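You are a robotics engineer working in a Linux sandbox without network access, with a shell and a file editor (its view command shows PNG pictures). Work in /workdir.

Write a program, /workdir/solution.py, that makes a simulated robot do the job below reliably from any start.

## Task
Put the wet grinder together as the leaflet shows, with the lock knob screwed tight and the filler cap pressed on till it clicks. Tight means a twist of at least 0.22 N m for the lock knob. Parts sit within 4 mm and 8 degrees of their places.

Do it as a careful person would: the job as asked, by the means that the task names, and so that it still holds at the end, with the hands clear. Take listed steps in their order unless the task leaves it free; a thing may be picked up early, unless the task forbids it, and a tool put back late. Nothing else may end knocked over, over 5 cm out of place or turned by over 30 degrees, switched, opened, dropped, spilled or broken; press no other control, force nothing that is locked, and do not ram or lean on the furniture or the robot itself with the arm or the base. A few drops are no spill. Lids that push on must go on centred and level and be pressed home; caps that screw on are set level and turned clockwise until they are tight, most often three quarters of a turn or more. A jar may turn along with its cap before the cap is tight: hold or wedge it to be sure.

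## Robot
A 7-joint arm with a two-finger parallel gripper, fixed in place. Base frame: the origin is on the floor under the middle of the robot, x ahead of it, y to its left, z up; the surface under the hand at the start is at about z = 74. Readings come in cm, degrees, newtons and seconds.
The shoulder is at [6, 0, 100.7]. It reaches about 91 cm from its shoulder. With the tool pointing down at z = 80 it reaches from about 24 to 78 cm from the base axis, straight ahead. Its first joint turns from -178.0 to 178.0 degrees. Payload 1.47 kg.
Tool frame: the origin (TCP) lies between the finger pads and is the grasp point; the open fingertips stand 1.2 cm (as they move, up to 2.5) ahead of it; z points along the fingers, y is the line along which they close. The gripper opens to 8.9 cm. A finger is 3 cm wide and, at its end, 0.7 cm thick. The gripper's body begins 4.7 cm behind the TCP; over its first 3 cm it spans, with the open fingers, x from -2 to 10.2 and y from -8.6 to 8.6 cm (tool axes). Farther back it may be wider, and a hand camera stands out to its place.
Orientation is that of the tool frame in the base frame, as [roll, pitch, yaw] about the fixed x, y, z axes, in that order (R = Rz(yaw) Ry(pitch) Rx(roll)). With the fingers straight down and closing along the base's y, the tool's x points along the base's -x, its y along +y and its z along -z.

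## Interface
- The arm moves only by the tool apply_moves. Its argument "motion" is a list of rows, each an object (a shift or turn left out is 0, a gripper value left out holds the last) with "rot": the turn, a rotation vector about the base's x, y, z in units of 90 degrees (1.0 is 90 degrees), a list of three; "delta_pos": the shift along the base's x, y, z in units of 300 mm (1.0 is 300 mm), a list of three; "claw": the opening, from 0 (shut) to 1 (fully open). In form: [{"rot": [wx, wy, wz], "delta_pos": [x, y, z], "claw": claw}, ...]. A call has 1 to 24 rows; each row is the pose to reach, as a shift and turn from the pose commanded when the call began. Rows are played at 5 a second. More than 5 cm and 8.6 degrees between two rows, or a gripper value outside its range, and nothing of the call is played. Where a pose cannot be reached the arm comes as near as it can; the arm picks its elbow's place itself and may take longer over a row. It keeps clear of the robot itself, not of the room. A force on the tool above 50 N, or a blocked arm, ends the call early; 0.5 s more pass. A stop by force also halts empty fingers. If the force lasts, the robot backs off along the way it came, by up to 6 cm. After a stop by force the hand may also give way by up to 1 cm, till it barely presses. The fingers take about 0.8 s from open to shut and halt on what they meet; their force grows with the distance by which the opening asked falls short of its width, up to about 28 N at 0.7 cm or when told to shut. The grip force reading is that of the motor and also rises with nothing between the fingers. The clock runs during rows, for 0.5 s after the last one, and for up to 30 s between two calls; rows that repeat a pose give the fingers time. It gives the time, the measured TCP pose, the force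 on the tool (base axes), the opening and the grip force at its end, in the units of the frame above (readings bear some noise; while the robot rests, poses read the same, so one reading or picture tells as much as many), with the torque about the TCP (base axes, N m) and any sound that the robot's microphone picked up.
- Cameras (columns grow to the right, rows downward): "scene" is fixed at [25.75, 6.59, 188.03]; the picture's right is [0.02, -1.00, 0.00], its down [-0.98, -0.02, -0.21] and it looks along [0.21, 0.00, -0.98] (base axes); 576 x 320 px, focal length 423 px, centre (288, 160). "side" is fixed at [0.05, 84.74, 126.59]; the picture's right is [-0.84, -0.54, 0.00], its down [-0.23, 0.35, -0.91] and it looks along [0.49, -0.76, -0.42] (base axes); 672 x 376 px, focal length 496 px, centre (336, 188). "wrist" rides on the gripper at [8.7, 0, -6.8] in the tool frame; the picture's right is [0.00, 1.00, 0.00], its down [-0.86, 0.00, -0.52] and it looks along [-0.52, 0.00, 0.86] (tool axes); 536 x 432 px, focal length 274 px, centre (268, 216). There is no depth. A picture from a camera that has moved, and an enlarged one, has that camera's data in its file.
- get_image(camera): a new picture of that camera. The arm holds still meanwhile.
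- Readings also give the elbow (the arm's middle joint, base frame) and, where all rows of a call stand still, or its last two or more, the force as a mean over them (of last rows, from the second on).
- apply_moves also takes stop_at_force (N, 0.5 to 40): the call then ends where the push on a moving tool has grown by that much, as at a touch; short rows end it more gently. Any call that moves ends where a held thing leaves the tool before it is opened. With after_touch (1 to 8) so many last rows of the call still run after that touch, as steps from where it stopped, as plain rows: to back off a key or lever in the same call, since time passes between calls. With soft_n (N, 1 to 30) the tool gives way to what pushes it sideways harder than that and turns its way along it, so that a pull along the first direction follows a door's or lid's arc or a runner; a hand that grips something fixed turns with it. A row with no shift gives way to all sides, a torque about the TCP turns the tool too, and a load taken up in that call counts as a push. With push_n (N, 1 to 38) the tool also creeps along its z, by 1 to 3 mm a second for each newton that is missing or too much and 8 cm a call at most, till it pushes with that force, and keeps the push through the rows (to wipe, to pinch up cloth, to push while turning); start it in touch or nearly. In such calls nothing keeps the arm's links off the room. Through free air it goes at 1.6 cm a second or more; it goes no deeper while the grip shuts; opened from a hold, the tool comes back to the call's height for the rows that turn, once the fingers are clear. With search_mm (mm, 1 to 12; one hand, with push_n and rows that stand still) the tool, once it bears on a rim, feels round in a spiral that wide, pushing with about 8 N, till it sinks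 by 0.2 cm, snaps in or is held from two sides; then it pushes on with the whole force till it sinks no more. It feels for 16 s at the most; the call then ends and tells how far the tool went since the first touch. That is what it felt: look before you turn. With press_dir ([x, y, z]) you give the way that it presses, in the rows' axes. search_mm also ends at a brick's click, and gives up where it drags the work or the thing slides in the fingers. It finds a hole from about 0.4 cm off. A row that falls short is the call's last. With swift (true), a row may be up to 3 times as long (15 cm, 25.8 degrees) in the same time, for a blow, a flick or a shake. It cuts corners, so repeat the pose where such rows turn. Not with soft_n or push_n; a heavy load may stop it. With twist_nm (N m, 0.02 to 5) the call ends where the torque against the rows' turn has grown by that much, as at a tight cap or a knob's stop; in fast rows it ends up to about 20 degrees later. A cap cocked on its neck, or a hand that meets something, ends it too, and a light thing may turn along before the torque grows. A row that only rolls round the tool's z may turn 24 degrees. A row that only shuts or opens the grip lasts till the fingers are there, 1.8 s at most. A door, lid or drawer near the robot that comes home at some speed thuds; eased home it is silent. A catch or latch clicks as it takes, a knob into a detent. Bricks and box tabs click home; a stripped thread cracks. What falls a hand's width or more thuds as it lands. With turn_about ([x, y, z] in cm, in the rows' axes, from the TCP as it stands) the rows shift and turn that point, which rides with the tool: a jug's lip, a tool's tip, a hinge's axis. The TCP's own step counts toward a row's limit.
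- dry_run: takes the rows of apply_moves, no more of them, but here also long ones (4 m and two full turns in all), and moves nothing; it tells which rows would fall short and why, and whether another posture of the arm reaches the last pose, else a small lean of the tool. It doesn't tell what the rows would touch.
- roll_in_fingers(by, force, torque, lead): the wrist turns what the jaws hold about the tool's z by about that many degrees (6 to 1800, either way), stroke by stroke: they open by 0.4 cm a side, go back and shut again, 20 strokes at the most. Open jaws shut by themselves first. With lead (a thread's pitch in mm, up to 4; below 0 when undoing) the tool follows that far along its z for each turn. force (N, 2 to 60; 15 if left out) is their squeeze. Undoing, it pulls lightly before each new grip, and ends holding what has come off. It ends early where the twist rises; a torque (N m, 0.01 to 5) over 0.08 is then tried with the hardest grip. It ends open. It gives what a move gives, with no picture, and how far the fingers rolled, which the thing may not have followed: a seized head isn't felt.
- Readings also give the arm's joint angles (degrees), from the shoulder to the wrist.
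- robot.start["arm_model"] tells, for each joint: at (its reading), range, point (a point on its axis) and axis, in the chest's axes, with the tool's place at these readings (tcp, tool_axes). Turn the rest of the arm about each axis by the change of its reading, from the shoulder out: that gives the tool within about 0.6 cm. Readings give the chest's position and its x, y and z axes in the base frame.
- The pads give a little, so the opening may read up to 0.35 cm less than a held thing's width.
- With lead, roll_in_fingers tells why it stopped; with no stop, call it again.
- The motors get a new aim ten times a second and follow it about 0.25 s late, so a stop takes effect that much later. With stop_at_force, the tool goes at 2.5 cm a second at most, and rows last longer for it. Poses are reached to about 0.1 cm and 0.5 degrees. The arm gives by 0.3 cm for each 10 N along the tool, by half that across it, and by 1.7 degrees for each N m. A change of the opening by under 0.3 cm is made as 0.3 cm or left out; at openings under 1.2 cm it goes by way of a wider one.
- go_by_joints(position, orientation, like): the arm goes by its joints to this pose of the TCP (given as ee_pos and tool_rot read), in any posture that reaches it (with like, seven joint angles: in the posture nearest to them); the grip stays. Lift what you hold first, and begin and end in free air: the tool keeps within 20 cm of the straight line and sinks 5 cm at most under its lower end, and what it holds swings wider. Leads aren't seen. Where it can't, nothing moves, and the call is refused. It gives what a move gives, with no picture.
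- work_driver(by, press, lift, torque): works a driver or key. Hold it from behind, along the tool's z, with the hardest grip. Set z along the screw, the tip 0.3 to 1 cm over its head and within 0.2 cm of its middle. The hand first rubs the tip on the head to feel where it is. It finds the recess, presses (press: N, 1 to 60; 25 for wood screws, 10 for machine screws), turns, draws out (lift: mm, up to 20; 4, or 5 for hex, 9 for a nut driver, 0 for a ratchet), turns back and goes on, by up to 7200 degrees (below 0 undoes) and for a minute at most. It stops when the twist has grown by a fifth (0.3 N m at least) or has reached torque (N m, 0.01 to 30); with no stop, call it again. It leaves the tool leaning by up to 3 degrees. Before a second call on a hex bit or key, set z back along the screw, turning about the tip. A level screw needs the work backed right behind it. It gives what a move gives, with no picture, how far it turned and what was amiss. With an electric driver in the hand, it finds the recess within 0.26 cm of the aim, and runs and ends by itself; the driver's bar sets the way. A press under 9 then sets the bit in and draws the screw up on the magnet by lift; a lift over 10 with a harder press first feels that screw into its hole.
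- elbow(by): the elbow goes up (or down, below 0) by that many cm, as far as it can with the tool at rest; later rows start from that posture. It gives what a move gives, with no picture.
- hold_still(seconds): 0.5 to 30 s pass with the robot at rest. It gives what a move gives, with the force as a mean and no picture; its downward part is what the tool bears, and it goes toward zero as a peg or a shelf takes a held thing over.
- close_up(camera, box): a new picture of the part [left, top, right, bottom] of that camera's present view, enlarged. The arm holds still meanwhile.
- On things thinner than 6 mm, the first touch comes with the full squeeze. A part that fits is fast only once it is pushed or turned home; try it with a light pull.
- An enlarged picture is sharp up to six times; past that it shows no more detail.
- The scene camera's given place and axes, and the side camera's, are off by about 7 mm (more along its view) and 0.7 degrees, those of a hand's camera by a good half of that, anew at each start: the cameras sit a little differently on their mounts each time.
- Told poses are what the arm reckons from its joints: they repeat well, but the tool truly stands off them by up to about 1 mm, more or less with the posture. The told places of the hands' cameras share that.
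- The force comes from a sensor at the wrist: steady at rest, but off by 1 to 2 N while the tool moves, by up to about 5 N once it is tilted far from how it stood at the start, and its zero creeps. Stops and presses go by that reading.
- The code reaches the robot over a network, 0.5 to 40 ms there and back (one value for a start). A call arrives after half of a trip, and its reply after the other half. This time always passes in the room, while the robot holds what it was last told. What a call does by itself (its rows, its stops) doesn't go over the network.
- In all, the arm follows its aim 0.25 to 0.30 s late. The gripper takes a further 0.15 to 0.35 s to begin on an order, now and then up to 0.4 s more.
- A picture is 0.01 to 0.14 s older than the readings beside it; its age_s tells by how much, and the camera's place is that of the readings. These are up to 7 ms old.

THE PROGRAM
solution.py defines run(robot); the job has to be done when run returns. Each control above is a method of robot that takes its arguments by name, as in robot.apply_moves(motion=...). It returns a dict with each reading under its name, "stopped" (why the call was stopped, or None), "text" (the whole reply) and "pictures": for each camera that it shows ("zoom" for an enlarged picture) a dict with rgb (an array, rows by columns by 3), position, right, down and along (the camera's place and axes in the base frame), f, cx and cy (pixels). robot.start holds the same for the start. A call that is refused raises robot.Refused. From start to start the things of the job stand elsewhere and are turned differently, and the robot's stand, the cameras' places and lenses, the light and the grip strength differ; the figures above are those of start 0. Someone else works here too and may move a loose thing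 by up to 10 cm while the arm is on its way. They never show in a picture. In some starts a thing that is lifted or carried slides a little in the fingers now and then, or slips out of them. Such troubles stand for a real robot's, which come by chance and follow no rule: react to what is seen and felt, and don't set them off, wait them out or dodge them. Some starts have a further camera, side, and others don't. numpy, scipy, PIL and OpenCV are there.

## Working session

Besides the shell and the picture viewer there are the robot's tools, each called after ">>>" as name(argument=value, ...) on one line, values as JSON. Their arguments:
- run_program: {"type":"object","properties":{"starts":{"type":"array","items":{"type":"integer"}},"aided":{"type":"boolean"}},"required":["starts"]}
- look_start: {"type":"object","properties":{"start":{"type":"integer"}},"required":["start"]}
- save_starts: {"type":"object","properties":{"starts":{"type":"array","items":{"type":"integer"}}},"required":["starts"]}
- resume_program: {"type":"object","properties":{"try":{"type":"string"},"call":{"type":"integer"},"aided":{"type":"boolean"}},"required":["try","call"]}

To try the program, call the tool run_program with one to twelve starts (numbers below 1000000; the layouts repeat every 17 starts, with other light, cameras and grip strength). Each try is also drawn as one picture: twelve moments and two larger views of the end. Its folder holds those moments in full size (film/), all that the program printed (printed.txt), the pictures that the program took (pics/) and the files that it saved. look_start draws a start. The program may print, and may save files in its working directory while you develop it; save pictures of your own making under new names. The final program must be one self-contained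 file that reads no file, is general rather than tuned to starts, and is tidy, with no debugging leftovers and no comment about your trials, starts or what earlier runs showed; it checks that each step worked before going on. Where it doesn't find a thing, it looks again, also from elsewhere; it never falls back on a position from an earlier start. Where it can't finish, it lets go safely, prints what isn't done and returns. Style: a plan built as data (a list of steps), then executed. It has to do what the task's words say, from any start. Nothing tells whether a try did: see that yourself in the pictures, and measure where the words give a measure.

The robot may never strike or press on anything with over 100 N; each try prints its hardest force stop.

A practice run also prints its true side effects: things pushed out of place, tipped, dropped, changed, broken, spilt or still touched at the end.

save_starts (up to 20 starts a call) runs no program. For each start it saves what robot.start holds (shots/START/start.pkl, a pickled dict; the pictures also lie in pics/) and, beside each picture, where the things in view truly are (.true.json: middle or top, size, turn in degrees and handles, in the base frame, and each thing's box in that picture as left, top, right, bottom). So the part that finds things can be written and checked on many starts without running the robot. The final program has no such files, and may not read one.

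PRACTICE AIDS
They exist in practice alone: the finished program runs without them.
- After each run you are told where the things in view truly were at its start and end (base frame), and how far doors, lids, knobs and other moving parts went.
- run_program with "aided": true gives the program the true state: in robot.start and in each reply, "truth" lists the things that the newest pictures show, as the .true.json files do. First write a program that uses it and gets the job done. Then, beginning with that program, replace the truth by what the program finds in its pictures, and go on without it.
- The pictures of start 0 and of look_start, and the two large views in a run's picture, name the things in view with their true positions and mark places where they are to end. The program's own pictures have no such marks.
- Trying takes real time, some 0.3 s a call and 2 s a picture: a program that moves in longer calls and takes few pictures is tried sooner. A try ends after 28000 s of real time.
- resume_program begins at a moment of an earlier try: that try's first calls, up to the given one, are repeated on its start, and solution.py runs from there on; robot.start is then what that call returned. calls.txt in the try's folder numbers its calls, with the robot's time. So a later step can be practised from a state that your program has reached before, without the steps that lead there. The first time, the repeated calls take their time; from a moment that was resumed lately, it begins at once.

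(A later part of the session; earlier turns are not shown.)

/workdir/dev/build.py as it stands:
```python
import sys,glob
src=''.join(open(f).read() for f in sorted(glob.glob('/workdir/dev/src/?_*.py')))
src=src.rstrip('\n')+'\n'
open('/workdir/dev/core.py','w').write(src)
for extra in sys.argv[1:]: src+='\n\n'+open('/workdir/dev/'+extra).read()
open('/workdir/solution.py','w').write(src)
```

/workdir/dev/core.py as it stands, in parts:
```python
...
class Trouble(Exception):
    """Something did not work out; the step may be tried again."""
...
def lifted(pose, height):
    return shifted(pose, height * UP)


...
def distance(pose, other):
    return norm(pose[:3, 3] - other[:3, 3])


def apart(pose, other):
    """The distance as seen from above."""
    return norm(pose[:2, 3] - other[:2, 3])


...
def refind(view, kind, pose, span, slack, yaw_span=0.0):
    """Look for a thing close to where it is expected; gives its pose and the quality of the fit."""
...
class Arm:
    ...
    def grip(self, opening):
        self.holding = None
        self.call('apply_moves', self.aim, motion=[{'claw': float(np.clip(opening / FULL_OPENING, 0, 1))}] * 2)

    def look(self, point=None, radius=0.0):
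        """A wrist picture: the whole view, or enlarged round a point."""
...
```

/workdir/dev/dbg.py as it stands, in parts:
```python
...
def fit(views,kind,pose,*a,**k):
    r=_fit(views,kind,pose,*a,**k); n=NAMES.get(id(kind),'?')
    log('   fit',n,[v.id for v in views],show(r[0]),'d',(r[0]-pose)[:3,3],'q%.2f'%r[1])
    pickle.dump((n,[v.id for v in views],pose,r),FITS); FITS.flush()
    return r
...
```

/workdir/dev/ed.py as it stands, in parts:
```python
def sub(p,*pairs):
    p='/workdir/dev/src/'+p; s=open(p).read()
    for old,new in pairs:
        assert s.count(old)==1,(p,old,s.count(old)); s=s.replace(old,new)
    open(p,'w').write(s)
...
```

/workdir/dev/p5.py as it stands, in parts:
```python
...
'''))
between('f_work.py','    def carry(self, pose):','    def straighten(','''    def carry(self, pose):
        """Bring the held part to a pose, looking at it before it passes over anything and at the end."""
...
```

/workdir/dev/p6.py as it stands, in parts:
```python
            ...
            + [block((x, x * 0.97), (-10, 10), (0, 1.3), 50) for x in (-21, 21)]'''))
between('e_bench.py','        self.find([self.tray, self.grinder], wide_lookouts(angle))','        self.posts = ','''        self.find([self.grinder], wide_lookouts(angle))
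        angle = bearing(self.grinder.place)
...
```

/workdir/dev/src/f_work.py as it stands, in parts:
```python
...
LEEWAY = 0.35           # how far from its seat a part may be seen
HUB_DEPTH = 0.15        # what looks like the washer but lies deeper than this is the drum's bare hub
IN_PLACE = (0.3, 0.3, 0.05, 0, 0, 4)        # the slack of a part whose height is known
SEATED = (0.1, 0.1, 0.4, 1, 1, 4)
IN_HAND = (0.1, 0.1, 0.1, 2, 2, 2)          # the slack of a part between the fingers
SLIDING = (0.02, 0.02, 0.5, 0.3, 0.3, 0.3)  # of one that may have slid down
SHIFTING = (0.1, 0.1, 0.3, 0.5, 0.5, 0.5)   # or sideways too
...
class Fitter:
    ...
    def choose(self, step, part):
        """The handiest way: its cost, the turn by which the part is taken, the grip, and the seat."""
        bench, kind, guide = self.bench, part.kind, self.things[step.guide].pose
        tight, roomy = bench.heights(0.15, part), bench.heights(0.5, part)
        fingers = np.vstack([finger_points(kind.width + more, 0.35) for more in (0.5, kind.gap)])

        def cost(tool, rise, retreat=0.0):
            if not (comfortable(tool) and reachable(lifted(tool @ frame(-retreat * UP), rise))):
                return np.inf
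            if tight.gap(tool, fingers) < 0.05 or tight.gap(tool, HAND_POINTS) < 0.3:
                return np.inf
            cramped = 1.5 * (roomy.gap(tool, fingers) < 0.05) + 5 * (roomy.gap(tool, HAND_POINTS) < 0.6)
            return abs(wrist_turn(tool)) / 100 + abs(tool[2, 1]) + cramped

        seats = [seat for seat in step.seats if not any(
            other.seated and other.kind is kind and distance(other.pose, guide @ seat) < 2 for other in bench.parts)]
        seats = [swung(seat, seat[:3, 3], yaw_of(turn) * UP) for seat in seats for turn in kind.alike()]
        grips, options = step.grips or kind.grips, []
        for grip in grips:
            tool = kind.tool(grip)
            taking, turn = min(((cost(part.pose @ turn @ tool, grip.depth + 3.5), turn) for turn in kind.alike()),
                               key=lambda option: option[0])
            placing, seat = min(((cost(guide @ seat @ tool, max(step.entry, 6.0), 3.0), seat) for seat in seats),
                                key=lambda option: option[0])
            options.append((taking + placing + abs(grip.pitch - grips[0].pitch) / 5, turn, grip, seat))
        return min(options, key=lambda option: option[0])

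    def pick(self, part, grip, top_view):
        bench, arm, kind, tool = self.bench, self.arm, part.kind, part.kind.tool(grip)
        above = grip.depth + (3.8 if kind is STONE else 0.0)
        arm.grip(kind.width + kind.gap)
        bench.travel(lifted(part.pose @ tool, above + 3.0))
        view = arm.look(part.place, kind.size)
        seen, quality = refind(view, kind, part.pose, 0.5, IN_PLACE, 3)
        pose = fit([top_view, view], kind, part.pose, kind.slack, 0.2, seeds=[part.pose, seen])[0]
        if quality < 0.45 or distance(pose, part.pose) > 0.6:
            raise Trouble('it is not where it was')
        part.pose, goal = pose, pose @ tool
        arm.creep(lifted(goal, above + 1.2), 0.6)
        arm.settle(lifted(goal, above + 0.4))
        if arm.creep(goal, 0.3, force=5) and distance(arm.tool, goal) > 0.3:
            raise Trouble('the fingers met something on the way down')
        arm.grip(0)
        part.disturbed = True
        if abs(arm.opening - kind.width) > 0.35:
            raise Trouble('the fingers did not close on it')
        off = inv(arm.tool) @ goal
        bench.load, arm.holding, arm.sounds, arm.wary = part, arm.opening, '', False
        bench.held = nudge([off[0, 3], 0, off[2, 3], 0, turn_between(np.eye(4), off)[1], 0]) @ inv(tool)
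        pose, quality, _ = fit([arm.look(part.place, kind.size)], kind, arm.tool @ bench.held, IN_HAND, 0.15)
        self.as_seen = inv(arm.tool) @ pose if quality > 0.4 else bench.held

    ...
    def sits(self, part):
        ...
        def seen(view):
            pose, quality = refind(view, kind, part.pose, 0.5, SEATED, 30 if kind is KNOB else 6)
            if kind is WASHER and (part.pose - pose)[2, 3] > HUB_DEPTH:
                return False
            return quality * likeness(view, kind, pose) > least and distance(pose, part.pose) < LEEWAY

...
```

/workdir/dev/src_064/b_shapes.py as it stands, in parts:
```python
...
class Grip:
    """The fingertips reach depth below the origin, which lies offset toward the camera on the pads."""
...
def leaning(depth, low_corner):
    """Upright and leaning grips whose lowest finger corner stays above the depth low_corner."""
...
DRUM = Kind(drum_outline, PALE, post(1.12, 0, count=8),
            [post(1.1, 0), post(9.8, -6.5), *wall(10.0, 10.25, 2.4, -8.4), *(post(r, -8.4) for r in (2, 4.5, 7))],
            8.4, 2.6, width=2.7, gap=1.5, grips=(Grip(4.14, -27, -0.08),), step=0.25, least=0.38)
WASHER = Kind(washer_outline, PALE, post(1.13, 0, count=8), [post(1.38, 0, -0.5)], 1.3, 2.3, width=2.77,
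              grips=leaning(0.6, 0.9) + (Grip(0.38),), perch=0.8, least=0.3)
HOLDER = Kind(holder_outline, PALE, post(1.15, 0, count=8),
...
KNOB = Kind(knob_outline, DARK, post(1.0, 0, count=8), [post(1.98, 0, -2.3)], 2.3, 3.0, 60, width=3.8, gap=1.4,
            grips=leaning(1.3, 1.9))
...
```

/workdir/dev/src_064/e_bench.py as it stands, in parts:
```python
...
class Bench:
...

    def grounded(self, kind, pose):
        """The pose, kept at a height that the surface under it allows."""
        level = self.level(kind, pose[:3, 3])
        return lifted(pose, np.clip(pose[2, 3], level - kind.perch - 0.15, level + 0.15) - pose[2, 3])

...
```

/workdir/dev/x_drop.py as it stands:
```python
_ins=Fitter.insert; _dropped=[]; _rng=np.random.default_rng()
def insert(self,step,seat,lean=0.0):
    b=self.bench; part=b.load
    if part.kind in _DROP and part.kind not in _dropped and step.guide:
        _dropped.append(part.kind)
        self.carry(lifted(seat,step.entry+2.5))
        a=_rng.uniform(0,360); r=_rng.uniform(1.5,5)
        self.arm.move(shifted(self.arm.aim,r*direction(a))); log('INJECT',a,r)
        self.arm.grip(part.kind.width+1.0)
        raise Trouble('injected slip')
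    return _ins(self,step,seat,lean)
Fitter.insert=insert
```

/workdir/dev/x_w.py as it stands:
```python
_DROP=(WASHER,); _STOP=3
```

```bash
cd /workdir/dev; grep -h "SLIDE" ../runs/05[0-7]_*/log.txt ../runs/06[3479]_*/log.txt | sed 's/\] \[.*//; s/  */ /g; s/\[//' | awk '{n=$2; if ($3 ~ /^[a-z]/) {n=$3; z=$6} else z=$5; a[n]=a[n]" "z} END{for(k in a) print k":"a[k]}' | cut -c1-600; echo; for f in $(grep -l "slipped" ../runs/05[0-7]_*/log.txt ../runs/06[3479]_*/log.txt); do awk -v f=$f '/^STEP/{s=$4" "$5} /^> /{sec=$2} /apply/{last=$0} /^! .*slipped/&&!/transfer/{print substr(f,9,12), s, sec, substr(last,1,150)}' $f | sed 's/ F \[.*w / w /; s/ J .*//'; done
```

```text
wiper: 0.31 0.84 0.03 0.02 -0.17 0.08 0.1 0.17 1.54 0.31 0.12 1.35 0.16 0.29 -0.09 0.05 0.43 0.18 0.09 0.1 -0.06 0.12 0.89 0.04
cap: -0.45 0.36 0.18
drum: 0.36 0.17 0.28 0.09 0.84 0.11 0.09 0.12 0.33 0.33 0.19 0.7 0.04 0.16 0.43 0.14 2.08 1.23 0.43 1.46 0.4 0.67 0.09 1.37 0.19 1.99 0.31 0.93 0.3 1.31 0.44 0.5 0.69 0.13 0.42 0.21 0.15 1.71 0.1 0.49 0.09 0.24 0.18 0.15 0.56 0.38 1.01 0.42 0.14 0.46 1.24 0.12 0.39 2.2 0.41 0.45 0.71 0.74 0.61 0.4 0.53 1.05 0.38 0.21 0.19 0.28 0.92 0.09 0.75 0.14 0.56 0.34 0.1 0.88 2.14 0.15 0.62 0.46 1. 0.56 0.12 0.35 0.87 0.47 0.12 0.26 0.75 0.57 0.48 1.43
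plate: 0.27 0.48
ring: 0.52
stone: 0.21 0.25 0.35 0.72 0.37 0.14 0.32 0.22 0.32 0.22 0.49 0.36 0.29 0.13 0.25 0.32 0.25 0.37 0.29 0.38 0.24 0.34 0.27 0.34 0.09
holder: 0.1
spring: -0.12 -0.25 -0.29 -0.13 0.21 -0.34

050_start57/ drive ring sight    138.1 apply 8  [39.59, 25.51, 101.72] [179.8, 38.9, 32.7] w 7: the he
051_start54/ drum robot check_hold    323.9 apply 2 {'push_n': 10, 'search_mm': 3, 'press_dir': [0, 0, -1]} [20.33, 44.1, 101.8] [169.7, -27.7, 69.9] F [-0.1, 0.4, -0.3] M [-0.06, -0.02
051_start66/ drive ring lower    124.5 apply 24 {'stop_at_force': 4.0} [45.44, 8.88, 86.39] [-179.8, 39.1, 46.9] w 4.12 1.0
051_start70/ drum robot straighten    223.6 apply 24 {'stop_at_force': 18} [32.76, -29.79, 99.44] [-180.0, -27.6, -46.4] w 0.76 21.6
051_start72/ second stone sight    470.3 apply 11  [52.18, 10.4, 100.1] [174.2, 0.0, 135.9] w 8: the
052_start54/ drum robot straighten    199.8 apply 24 {'stop_at_force': 18} [21.73, 44.42, 98.97] [-179.9, -27.4, 68.4] w 0.78 20.9
052_start54/ pressure plate sight    563.2 apply 7  [48.85, 28.86, 88.12] [-179.9, 0.1, 35.3] w 4: the 
052_start79/ roller holder sight    274.9 apply 10  [30.47, -46.22, 97.7] [-179.9, -0.1, -46.0] w 6: the
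052_start81/ drive ring lower    168.6 apply 24 {'stop_at_force': 4.0} [55.8, 1.52, 92.56] [180.0, 39.4, -45.3] w 4.16 1.7
052_start81/ nylon washer lower    300.1 apply 24 {'stop_at_force': 4.0} [55.41, 2.01, 98.43] [-179.9, -0.3, 2.6] w 0.76 28.3
052_start81/ pressure plate lift    609.2 apply 8  [59.62, -29.5, 80.09] [-179.8, 0.1, -30.0] w 7: the 
052_start81/ pressure plate sight    631.9 apply 7  [59.55, -29.5, 92.72] [179.8, -0.1, -31.1] w 6: the 
053_start85/ drive ring sight    111.6 apply 19  [43.68, 8.65, 106.46] [179.7, 39.2, 48.4] w 1.6 2.4
053_start92/ second stone sight    419.6 apply 11  [39.74, -18.84, 92.45] [174.3, 0.0, 89.1] w 5: the
055_start101 second stone sight    462.8 apply 11  [51.28, 4.55, 93.24] [174.4, 0.2, 135.2] w 6:
055_start103 second stone lift    414.0 apply 8  [31.14, -14.76, 81.7] [174.5, 0.3, 92.1] w 8: the
055_start104 drum robot lower    231.0 apply 24 {'stop_at_force': 8.0} [32.59, -29.43, 101.06] [179.8, -27.3, -46.3] w 0.0 17.1
055_start108 first stone sight    331.9 apply 12  [45.69, 9.67, 85.27] [174.0, 0.2, 135.7] w 3: th
057_start110 drum robot straighten    184.3 apply 24 {'stop_at_force': 18} [29.04, 36.8, 98.09] [-180.0, -27.8, 60.5] w 0.75 23.6
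057_start111 roller holder sight    283.4 apply 9  [54.38, -15.32, 99.93] [179.8, 0.0, -1.2] w 7: the 
063_start110 drum robot straighten    185.8 apply 24 {'stop_at_force': 18} [29.06, 36.89, 96.34] [179.8, -27.6, 60.6] w 0.75 22.8
063_start110 second stone sight    519.2 apply 14  [9.05, 53.97, 100.84] [179.9, -0.3, 65.8] w 0.0 13.2
064_start106 first stone sight    489.5 apply 12  [11.85, 53.55, 105.13] [-179.7, 0.0, 42.6] w 12: th
064_start110 drum robot straighten    191.5 apply 24 {'stop_at_force': 18} [29.01, 36.78, 95.68] [180.0, -27.7, 60.6] w 0.75 22.9
064_start110 roller holder lift    274.4 apply 8  [50.2, 28.41, 83.57] [-179.8, -0.1, 42.0] w 8: the h
069_start139 drum robot straighten    251.2 apply 24 {'stop_at_force': 18} [21.76, 44.39, 99.71] [-179.9, -27.3, 68.6] w 0.0 17.2
```

```bash
cd /workdir/dev; for d in ../runs/05[357]_*; do awk '/^> choose/{n=$3" "$4} /  chose/{sub(/.*Grip/,"");sub(/, heading.*/,""); print n,$0}' $d/log.txt; done | sed 's/first //; s/second //; s/\(\.[0-9][0-9]\)[0-9]*/\1/g; s/np.float64//' | sort | uniq -c; grep -n "WASHER" src_050/b_shapes.py src_045/b_shapes.py -A1 | cut -c1-200
```

```text
     48 drive ring (depth=0.8, pitch=39, offset=1.15
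     11 drive ring (depth=0.95, pitch=0.0, offset=0.0
     37 drum drum (depth=4.14, pitch=-27, offset=-0.08
      8 filler cap (depth=(0.96), pitch=-20, offset=np.float64(-0.8)
     14 filler cap (depth=1.0, pitch=-10, offset=(-0.8)
     14 filler cap (depth=1.0, pitch=0.0, offset=0.0
      4 lid lid (depth=(0.97), pitch=-30, offset=np.float64(-0.8)
     16 lid lid (depth=(1.09), pitch=-20, offset=np.float64(-0.8)
     10 lid lid (depth=1.1, pitch=-10, offset=(-0.8)
      7 lid lid (depth=1.1, pitch=0.0, offset=0.0
      5 lock knob (depth=1.3, pitch=-10, offset=(-0.8)
     31 lock knob (depth=1.3, pitch=0.0, offset=0.0
      1 lock knob (depth=1.3, pitch=15, offset=(0.8)
     36 nylon washer (depth=0.38, pitch=0.0, offset=0.0
     37 pressure plate (depth=0.95, pitch=0.0, offset=0.0
     37 roller holder (depth=1.6, pitch=0.0, offset=0.0
     36 spring spring (depth=1.3, pitch=0.0, offset=0.0
      2 stone (depth=0.6, pitch=0, offset=0.8
     74 stone (depth=0.8, pitch=0, offset=-0.8
     36 wiper (depth=2.3, pitch=0, offset=-0.6
     35 wiper (depth=2.3, pitch=0, offset=0.6
src_050/b_shapes.py:216:WASHER = Kind(washer_outline, PALE, post(1.13, 0, count=8), [post(1.38, 0, -0.5)], 1.3, 2.3, width=2.77,
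src_050/b_shapes.py-217-              grips=leaning(0.6, 0.9) + (Grip(0.38),), perch=0.8)
--
src_045/b_shapes.py:202:WASHER = Kind(washer_outline, PALE, post(1.13, 0, count=8), [post(1.38, 0, -0.5)], 1.3, 2.3, width=2.77,
src_045/b_shapes.py-203-              grips=leaning(0.6, 0.9))
```

```bash
cd /workdir/dev; python - <<'E'
from ed import *
sub('f_work.py',
("""            pose, quality = refind(view, kind, part.pose, 0.5, SEATED, 30 if kind is KNOB else 6)
            if kind is WASHER and (part.pose - pose)[2, 3] > HUB_DEPTH:
                return False
""","""            if kind is WASHER and (part.pose - fit([view], kind, part.pose, ON_SHAFT, 0.35)[0])[2, 3] > HUB_DEPTH:
                return False
            pose, quality = refind(view, kind, part.pose, 0.5, SEATED, 30 if kind is KNOB else 6)
"""),
("HUB_DEPTH = 0.15 ","HUB_DEPTH = 0.18 "),
("""SEATED = (0.1, 0.1, 0.4, 1, 1, 4)
""","""SEATED = (0.1, 0.1, 0.4, 1, 1, 4)
ON_SHAFT = (0.03, 0.03, 0.4, 0.3, 0.3, 0)
"""),
("""            options.append((taking + placing + abs(grip.pitch - grips[0].pitch) / 5, turn, grip, seat))
""","""            awkward = abs(grip.pitch - grips[0].pitch) / 5 + 4 * (grip.depth < 0.5)
            options.append((taking + placing + awkward, turn, grip, seat))
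"""),
("""    def pick(self, part, grip, top_view):
""","""    def confirm(self, part, top_view):
        \"\"\"Measure a part once more from where the hand waits above it.\"\"\"
        view, kind = self.arm.look(part.place, part.kind.size), part.kind
        seen, quality = refind(view, kind, part.pose, 0.5, IN_PLACE, 3)
        pose = fit([top_view, view], kind, part.pose, kind.slack, 0.2, seeds=[part.pose, seen])[0]
        if quality < 0.45 or distance(pose, part.pose) > 0.6:
            raise Trouble('it is not where it was')
        part.pose = pose

    def pick(self, part, grip, top_view):
"""),
("""        view = arm.look(part.place, kind.size)
        seen, quality = refind(view, kind, part.pose, 0.5, IN_PLACE, 3)
        pose = fit([top_view, view], kind, part.pose, kind.slack, 0.2, seeds=[part.pose, seen])[0]
        if quality < 0.45 or distance(pose, part.pose) > 0.6:
            raise Trouble('it is not where it was')
        part.pose, goal = pose, pose @ tool
""","""        if not (kind is WASHER and bench.in_drum(part.pose)):       # there the spindle hides it
            self.confirm(part, top_view)
        goal = part.pose @ tool
"""))
sub('e_bench.py',
("""    def grounded(self, kind, pose):
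        \"\"\"The pose, kept at a height that the surface under it allows.\"\"\"
        level = self.level(kind, pose[:3, 3])
""","""    def in_drum(self, pose):
        return any(part.kind is DRUM and part.seated and apart(pose, part.pose) < 10 for part in self.parts)

    def grounded(self, kind, pose):
        \"\"\"The pose, kept at a height that the surface under it allows.\"\"\"
        level = self.level(kind, pose[:3, 3])
        if kind.perch and self.in_drum(pose):
            return lifted(pose, level - kind.perch - pose[2, 3])
"""))
sub('b_shapes.py',
("""grips=leaning(0.6, 0.9) + (Grip(0.38),), perch=0.8, least=0.3)""",
"""grips=leaning(0.6, 0.9) + (Grip(0.38), Grip(0.34, -6, -1.0), Grip(0.3, -14, -1.1)), perch=0.8, least=0.3)"""))
E
python build.py dbg.py x_w.py x_drop.py; awk 'length>120' src/*.py
```

```text
(no output)
```

>>> run_program(starts=[141,138,139,130,133,134])

```text
start 141: the program ran to its end; ended at 329 s after 179 calls; force stops 0; side effects: none; picture: runs/070_start141/film.png
truly, at the start (base frame, cm): wet grinder middle [36.3, 34.4, 85.6], turned -45.0 degrees; drive ring middle [62.5, 28.1, 75.0], turned -45.0 degrees; grinder drum middle [15.6, 47.4, 79.4], turned -45.0 degrees; nylon washer middle [70.6, 20.0, 75.4], turned -45.0 degrees; roller holder middle [57.1, 20.7, 77.3], turned -45.0 degrees; roller stone middle [45.7, 11.0, 78.2], turned -45.0 degrees; batter wiper middle [50.9, 15.7, 77.7], turned -135.0 degrees; roller stone middle [52.2, 4.4, 78.2], turned -45.0 degrees; batter wiper middle [56.5, 10.0, 77.7], turned -135.0 degrees; pressure plate middle [64.0, 14.6, 75.2], turned -45.0 degrees; steel spring middle [66.5, 23.3, 75.3], turned -45.0 degrees; drum lid middle [31.1,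 67.8, 77.9], turned -56.0 degrees; lock knob middle [68.2, 33.1, 75.5], turned -45.0 degrees; filler cap middle [74.6, 26.1, 75.1], turned -45.0 degrees; teal tray middle [59.9, 17.9, 76.7], turned -45.0 degrees
truly, at the end (base frame, cm): wet grinder middle [36.3, 34.4, 85.6], turned -45.0 degrees; grinder drum middle [32.9, 31.0, 88.1], turned -71.0 degrees; roller holder middle [32.8, 30.9, 89.4], turned -42.0 degrees; roller stone middle [45.7, 11.0, 78.2], turned -45.0 degrees; batter wiper middle [50.9, 15.7, 77.7], turned -135.0 degrees; roller stone middle [52.2, 4.4, 78.2], turned -45.0 degrees; batter wiper middle [56.5, 10.0, 77.7], turned -135.0 degrees; pressure plate middle [64.0, 14.6, 75.2], turned -45.0 degrees; steel spring middle [66.5, 23.3, 75.3], turned -45.0 degrees; drum lid middle [31.1, 67.8, 77.9], turned -56.0 degrees; lock knob middle [68.2, 33.1, 75.5], turned -45.0 degrees; filler cap middle [74.6, 26.1, 75.1], turned -45.0 degrees
place nylon washer: injected slip
Giving up: stop.  Not done: align roller holder, place first stone, place second stone, place first wiper, place second wiper, place pressure plate, place spring, place lock knob, tighten lock knob, place lid, place filler cap, press filler cap

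start 138: the program ran to its end; ended at 392 s after 221 calls; force stops 0; side effects: none; picture: runs/070_start138/film.png
truly, at the start (base frame, cm): wet grinder middle [36.6, -33.9, 85.6], turned -137.0 degrees; drive ring middle [31.8, -58.0, 75.0], turned -135.0 degrees; grinder drum middle [50.9, -12.0, 79.4], turned -135.0 degrees; nylon washer middle [23.7, -66.1, 75.4], turned -135.0 degrees; roller holder middle [24.4, -52.7, 77.3], turned -135.0 degrees; roller stone middle [14.6, -41.3, 78.2], turned -135.0 degrees; batter wiper middle [19.3, -46.5, 77.7], turned 135.0 degrees; roller stone middle [8.0, -47.9, 78.2], turned -135.0 degrees; batter wiper middle [13.6, -52.1, 77.7], turned 135.0 degrees; pressure plate middle [18.2, -59.5, 75.2], turned -135.0 degrees; steel spring middle [27.0, -62.1, 75.3], turned -135.0 degrees; drum lid middle [71.0, -28.5, 77.9], turned -138.0 degrees; lock knob middle [36.8, -63.6, 75.5], turned -135.0 degrees; filler cap middle [29.8, -70.2, 75.1], turned -135.0 degrees; teal tray middle [21.6, -55.5, 76.7], turned -135.0 degrees
truly, at the end (base frame, cm): wet grinder middle [36.6, -33.9, 85.6], turned -137.0 degrees; grinder drum middle [33.2, -30.4, 88.1], turned -154.0 degrees; roller holder middle [33.2, -30.3, 89.4], turned -138.0 degrees; roller stone middle [14.6, -41.3, 78.2], turned -135.0 degrees; batter wiper middle [19.3, -46.5, 77.7], turned 135.0 degrees; roller stone middle [8.0, -47.9, 78.2], turned -135.0 degrees; batter wiper middle [13.6, -52.1, 77.7], turned 135.0 degrees; pressure plate middle [18.2, -59.5, 75.2], turned -135.0 degrees; steel spring middle [27.0, -62.1, 75.3], turned -135.0 degrees; drum lid middle [71.0, -28.5, 77.9], turned -138.0 degrees; lock knob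 middle [36.8, -63.6, 75.5], turned -135.0 degrees; filler cap middle [29.8, -70.2, 75.1], turned -135.0 degrees
place nylon washer: injected slip
Giving up: stop.  Not done: align roller holder, place first stone, place second stone, place first wiper, place second wiper, place pressure plate, place spring, place lock knob, tighten lock knob, place lid, place filler cap, press filler cap

start 139: the program ran to its end; ended at 343 s after 151 calls; force stops 0; side effects: none; picture: runs/070_start139/film.png
truly, at the start (base frame, cm): wet grinder middle [25.7, 48.7, 85.6], turned -46.0 degrees; drive ring middle [47.4, 42.4, 75.0], turned -45.0 degrees; grinder drum middle [2.5, 61.4, 79.4], turned -41.0 degrees; nylon washer middle [55.5, 34.3, 75.4], turned -45.0 degrees; roller holder middle [42.1, 35.0, 77.3], turned -45.0 degrees; roller stone middle [30.7, 25.2, 78.2], turned -45.0 degrees; batter wiper middle [35.9, 29.9, 77.7], turned -135.0 degrees; roller stone middle [37.2, 18.6, 78.2], turned -45.0 degrees; batter wiper middle [41.5, 24.2, 77.7], turned -135.0 degrees; pressure plate middle [48.9, 28.8, 75.2], turned -45.0 degrees; steel spring middle [51.5, 37.6, 75.3], turned -45.0 degrees; drum lid middle [18.7, 80.3, 77.9], turned -42.0 degrees; lock knob middle [53.0, 47.4, 75.5], turned -45.0 degrees; filler cap middle [59.5, 40.4, 75.1], turned -45.0 degrees; teal tray middle [44.9, 32.2, 76.7], turned -45.0 degrees
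truly, at the end (base frame, cm): wet grinder middle [25.7, 48.7, 85.6], turned -46.0 degrees; drive ring middle [22.2, 45.3, 82.1], turned 71.0 degrees; grinder drum middle [22.1, 45.3, 88.1], turned -75.0 degrees; nylon washer middle [28.1, 51.2, 84.7], turned 52.0 degrees; roller holder middle [42.1, 35.0, 77.3], turned -45.0 degrees; roller stone middle [30.7, 25.2, 78.2], turned -45.0 degrees; batter wiper middle [35.9, 29.9, 77.7], turned -135.0 degrees; roller stone middle [37.2, 18.6, 78.2], turned -45.0 degrees; batter wiper middle [41.5, 24.2, 77.7], turned -135.0 degrees; pressure plate middle [48.9, 28.8, 75.2], turned -45.0 degrees; steel spring middle [51.5, 37.6, 75.3], turned -45.0 degrees; drum lid middle [18.7, 80.3, 77.9], turned -42.0 degrees; lock knob middle [53.0, 47.4, 75.5], turned -45.0 degrees; filler cap middle [59.5, 40.4, 75.1], turned -45.0 degrees
place drum: it slipped out of the fingers
place nylon washer: injected slip
place nylon washer: there is no room to grip it
place nylon washer: there is no room to grip it
place nylon washer: there is no room to grip it
place nylon washer: there is no room to grip it
Giving up: could not place the nylon washer.  Not done: place nylon washer, place roller holder, align roller holder, place first stone, place second stone, place first wiper, place second wiper, place pressure plate, place spring, place lock knob, tighten lock knob, place lid, place filler cap, press filler cap

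start 130: the program ran to its end; ended at 353 s after 195 calls; force stops 0; side effects: none; picture: runs/070_start130/film.png
truly, at the start (base frame, cm): wet grinder middle [48.4, -29.8, 85.6], turned -134.0 degrees; drive ring middle [37.8, -51.6, 75.0], turned -136.0 degrees; grinder drum middle [58.0, -5.0, 79.4], turned -135.0 degrees; nylon washer middle [29.5, -59.6, 75.4], turned -136.0 degrees; roller holder middle [30.5, -46.2, 77.3], turned -136.0 degrees; roller stone middle [20.9, -34.6, 78.2], turned -136.0 degrees; batter wiper middle [25.5, -39.9, 77.7], turned 134.0 degrees; roller stone middle [14.2, -41.1, 78.2], turned -136.0 degrees; batter wiper middle [19.7, -45.5, 77.7], turned 134.0 degrees; pressure plate middle [24.2, -52.9, 75.2], turned -136.0 degrees; steel spring middle [32.9, -55.7, 75.3], turned -136.0 degrees; drum lid middle [78.9, -21.3, 77.9], turned -125.0 degrees; lock knob middle [42.6, -57.4, 75.5], turned -136.0 degrees; filler cap middle [35.6, -63.8, 75.1], turned -136.0 degrees; teal tray middle [27.6, -49.0, 76.7], turned -136.0 degrees
truly, at the end (base frame, cm): wet grinder middle [48.4, -29.8, 85.6], turned -134.0 degrees; drive ring middle [45.0, -26.3, 82.1], turned -12.0 degrees; grinder drum middle [44.9, -26.4, 88.1], turned -176.0 degrees; nylon washer middle [44.9, -26.4, 91.3], turned -89.0 degrees; roller holder middle [44.9, -26.3, 89.4], turned -131.0 degrees; roller stone middle [20.9, -34.6, 78.2], turned -136.0 degrees; batter wiper middle [25.5, -39.9, 77.7], turned 134.0 degrees; roller stone middle [14.2, -41.1, 78.2], turned -136.0 degrees; batter wiper middle [19.7, -45.5, 77.7], turned 134.0 degrees; pressure plate middle [24.2, -53.0, 75.2], turned -136.0 degrees; steel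 spring middle [32.9, -55.7, 75.3], turned -136.0 degrees; drum lid middle [78.9, -21.3, 77.9], turned -125.0 degrees; lock knob middle [42.6, -57.4, 75.5], turned -136.0 degrees; filler cap middle [35.6, -63.8, 75.1], turned -136.0 degrees
place nylon washer: injected slip
Giving up: stop.  Not done: align roller holder, place first stone, place second stone, place first wiper, place second wiper, place pressure plate, place spring, place lock knob, tighten lock knob, place lid, place filler cap, press filler cap

start 133: the program ran to its end; ended at 372 s after 189 calls; force stops 0; side effects: none; picture: runs/070_start133/film.png
truly, at the start (base frame, cm): wet grinder middle [29.4, 45.5, 85.6], turned -43.0 degrees; drive ring middle [51.2, 37.9, 75.0], turned -44.0 degrees; grinder drum middle [6.1, 57.0, 79.4], turned -41.0 degrees; nylon washer middle [59.5, 30.0, 75.4], turned -44.0 degrees; roller holder middle [46.1, 30.4, 77.3], turned -44.0 degrees; roller stone middle [34.9, 20.3, 78.2], turned -44.0 degrees; batter wiper middle [40.0, 25.2, 77.7], turned -134.0 degrees; roller stone middle [41.6, 13.9, 78.2], turned -44.0 degrees; batter wiper middle [45.7, 19.6, 77.7], turned -134.0 degrees; pressure plate middle [53.0, 24.4, 75.2], turned -44.0 degrees; steel spring middle [55.4, 33.2, 75.3], turned -44.0 degrees; drum lid middle [21.4, 78.1, 77.9], turned -45.0 degrees; lock knob middle [56.7, 43.0, 75.5], turned -44.0 degrees; filler cap middle [63.4, 36.2, 75.1], turned -44.0 degrees; teal tray middle [48.9, 27.6, 76.7], turned -44.0 degrees
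truly, at the end (base frame, cm): wet grinder middle [29.4, 45.5, 85.6], turned -43.0 degrees; grinder drum middle [26.0, 41.9, 88.1], turned -69.0 degrees; roller holder middle [26.0, 41.8, 89.4], turned -44.0 degrees; roller stone middle [34.9, 20.3, 78.2], turned -44.0 degrees; batter wiper middle [40.0, 25.2, 77.7], turned -134.0 degrees; roller stone middle [41.6, 13.9, 78.2], turned -44.0 degrees; batter wiper middle [45.7, 19.6, 77.7], turned -134.0 degrees; pressure plate middle [53.0, 24.4, 75.2], turned -44.0 degrees; steel spring middle [55.4, 33.2, 75.3], turned -44.0 degrees; drum lid middle [21.4, 78.1, 77.9], turned -45.0 degrees; lock knob middle [56.7, 43.0, 75.5], turned -44.0 degrees; filler cap middle [63.4, 36.2, 75.1], turned -44.0 degrees
place drive ring: it slipped out of the fingers
place nylon washer: injected slip
Giving up: stop.  Not done: align roller holder, place first stone, place second stone, place first wiper, place second wiper, place pressure plate, place spring, place lock knob, tighten lock knob, place lid, place filler cap, press filler cap

start 134: the program ran to its end; ended at 323 s after 176 calls; force stops 0; side effects: none; picture: runs/070_start134/film.png
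truly, at the start (base frame, cm): wet grinder middle [50.0, 8.4, 85.6], turned -92.0 degrees; drive ring middle [59.5, -13.8, 75.0], turned -89.0 degrees; grinder drum middle [39.5, 33.7, 79.4], turned -92.0 degrees; nylon washer middle [59.7, -25.3, 75.4], turned -89.0 degrees; roller holder middle [50.5, -15.4, 77.3], turned -89.0 degrees; roller stone middle [35.5, -14.5, 78.2], turned -89.0 degrees; batter wiper middle [42.5, -14.8, 77.7], turned -179.0 degrees; roller stone middle [35.7, -23.8, 78.2], turned -89.0 degrees; batter wiper middle [42.6, -22.8, 77.7], turned -179.0 degrees; pressure plate middle [51.2, -24.6, 75.2], turned -89.0 degrees; steel spring middle [59.1, -20.1, 75.3], turned -89.0 degrees; drum lid middle [65.9, 35.1, 77.9], turned -76.0 degrees; lock knob middle [67.0, -14.2, 75.5], turned -89.0 degrees; filler cap middle [66.9, -23.7, 75.1], turned -89.0 degrees; teal tray middle [50.6, -19.4, 76.7], turned -89.0 degrees
truly, at the end (base frame, cm): wet grinder middle [50.0, 8.4, 85.6], turned -92.0 degrees; drive ring middle [45.2, 8.5, 82.1], turned 8.0 degrees; grinder drum middle [45.2, 8.5, 88.1], turned -133.0 degrees; nylon washer middle [45.1, 8.4, 91.3], turned -13.0 degrees; roller holder middle [45.1, 8.5, 89.4], turned -89.0 degrees; roller stone middle [35.5, -14.5, 78.2], turned -89.0 degrees; batter wiper middle [42.5, -14.8, 77.7], turned -179.0 degrees; roller stone middle [35.7, -23.8, 78.2], turned -89.0 degrees; batter wiper middle [42.6, -22.8, 77.7], turned -179.0 degrees; pressure plate middle [51.2, -24.6, 75.2], turned -89.0 degrees; steel spring middle [59.1, -20.1, 75.3], turned -89.0 degrees; drum lid middle [65.9, 35.1, 77.9], turned -76.0 degrees; lock knob middle [67.0, -14.2, 75.5], turned -89.0 degrees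; filler cap middle [66.9, -23.7, 75.1], turned -89.0 degrees
place nylon washer: injected slip
Giving up: stop.  Not done: align roller holder, place first stone, place second stone, place first wiper, place second wiper, place pressure plate, place spring, place lock knob, tighten lock knob, place lid, place filler cap, press filler cap
```

```bash
cd /workdir/dev; python build.py; cd ..; awk 'length>120' solution.py; grep -n "open(\|pickle\|truth\|inject" solution.py; cp solution.py dev/clean_071.py; cp -r dev/src dev/src_071
```

```text
(no output)
```

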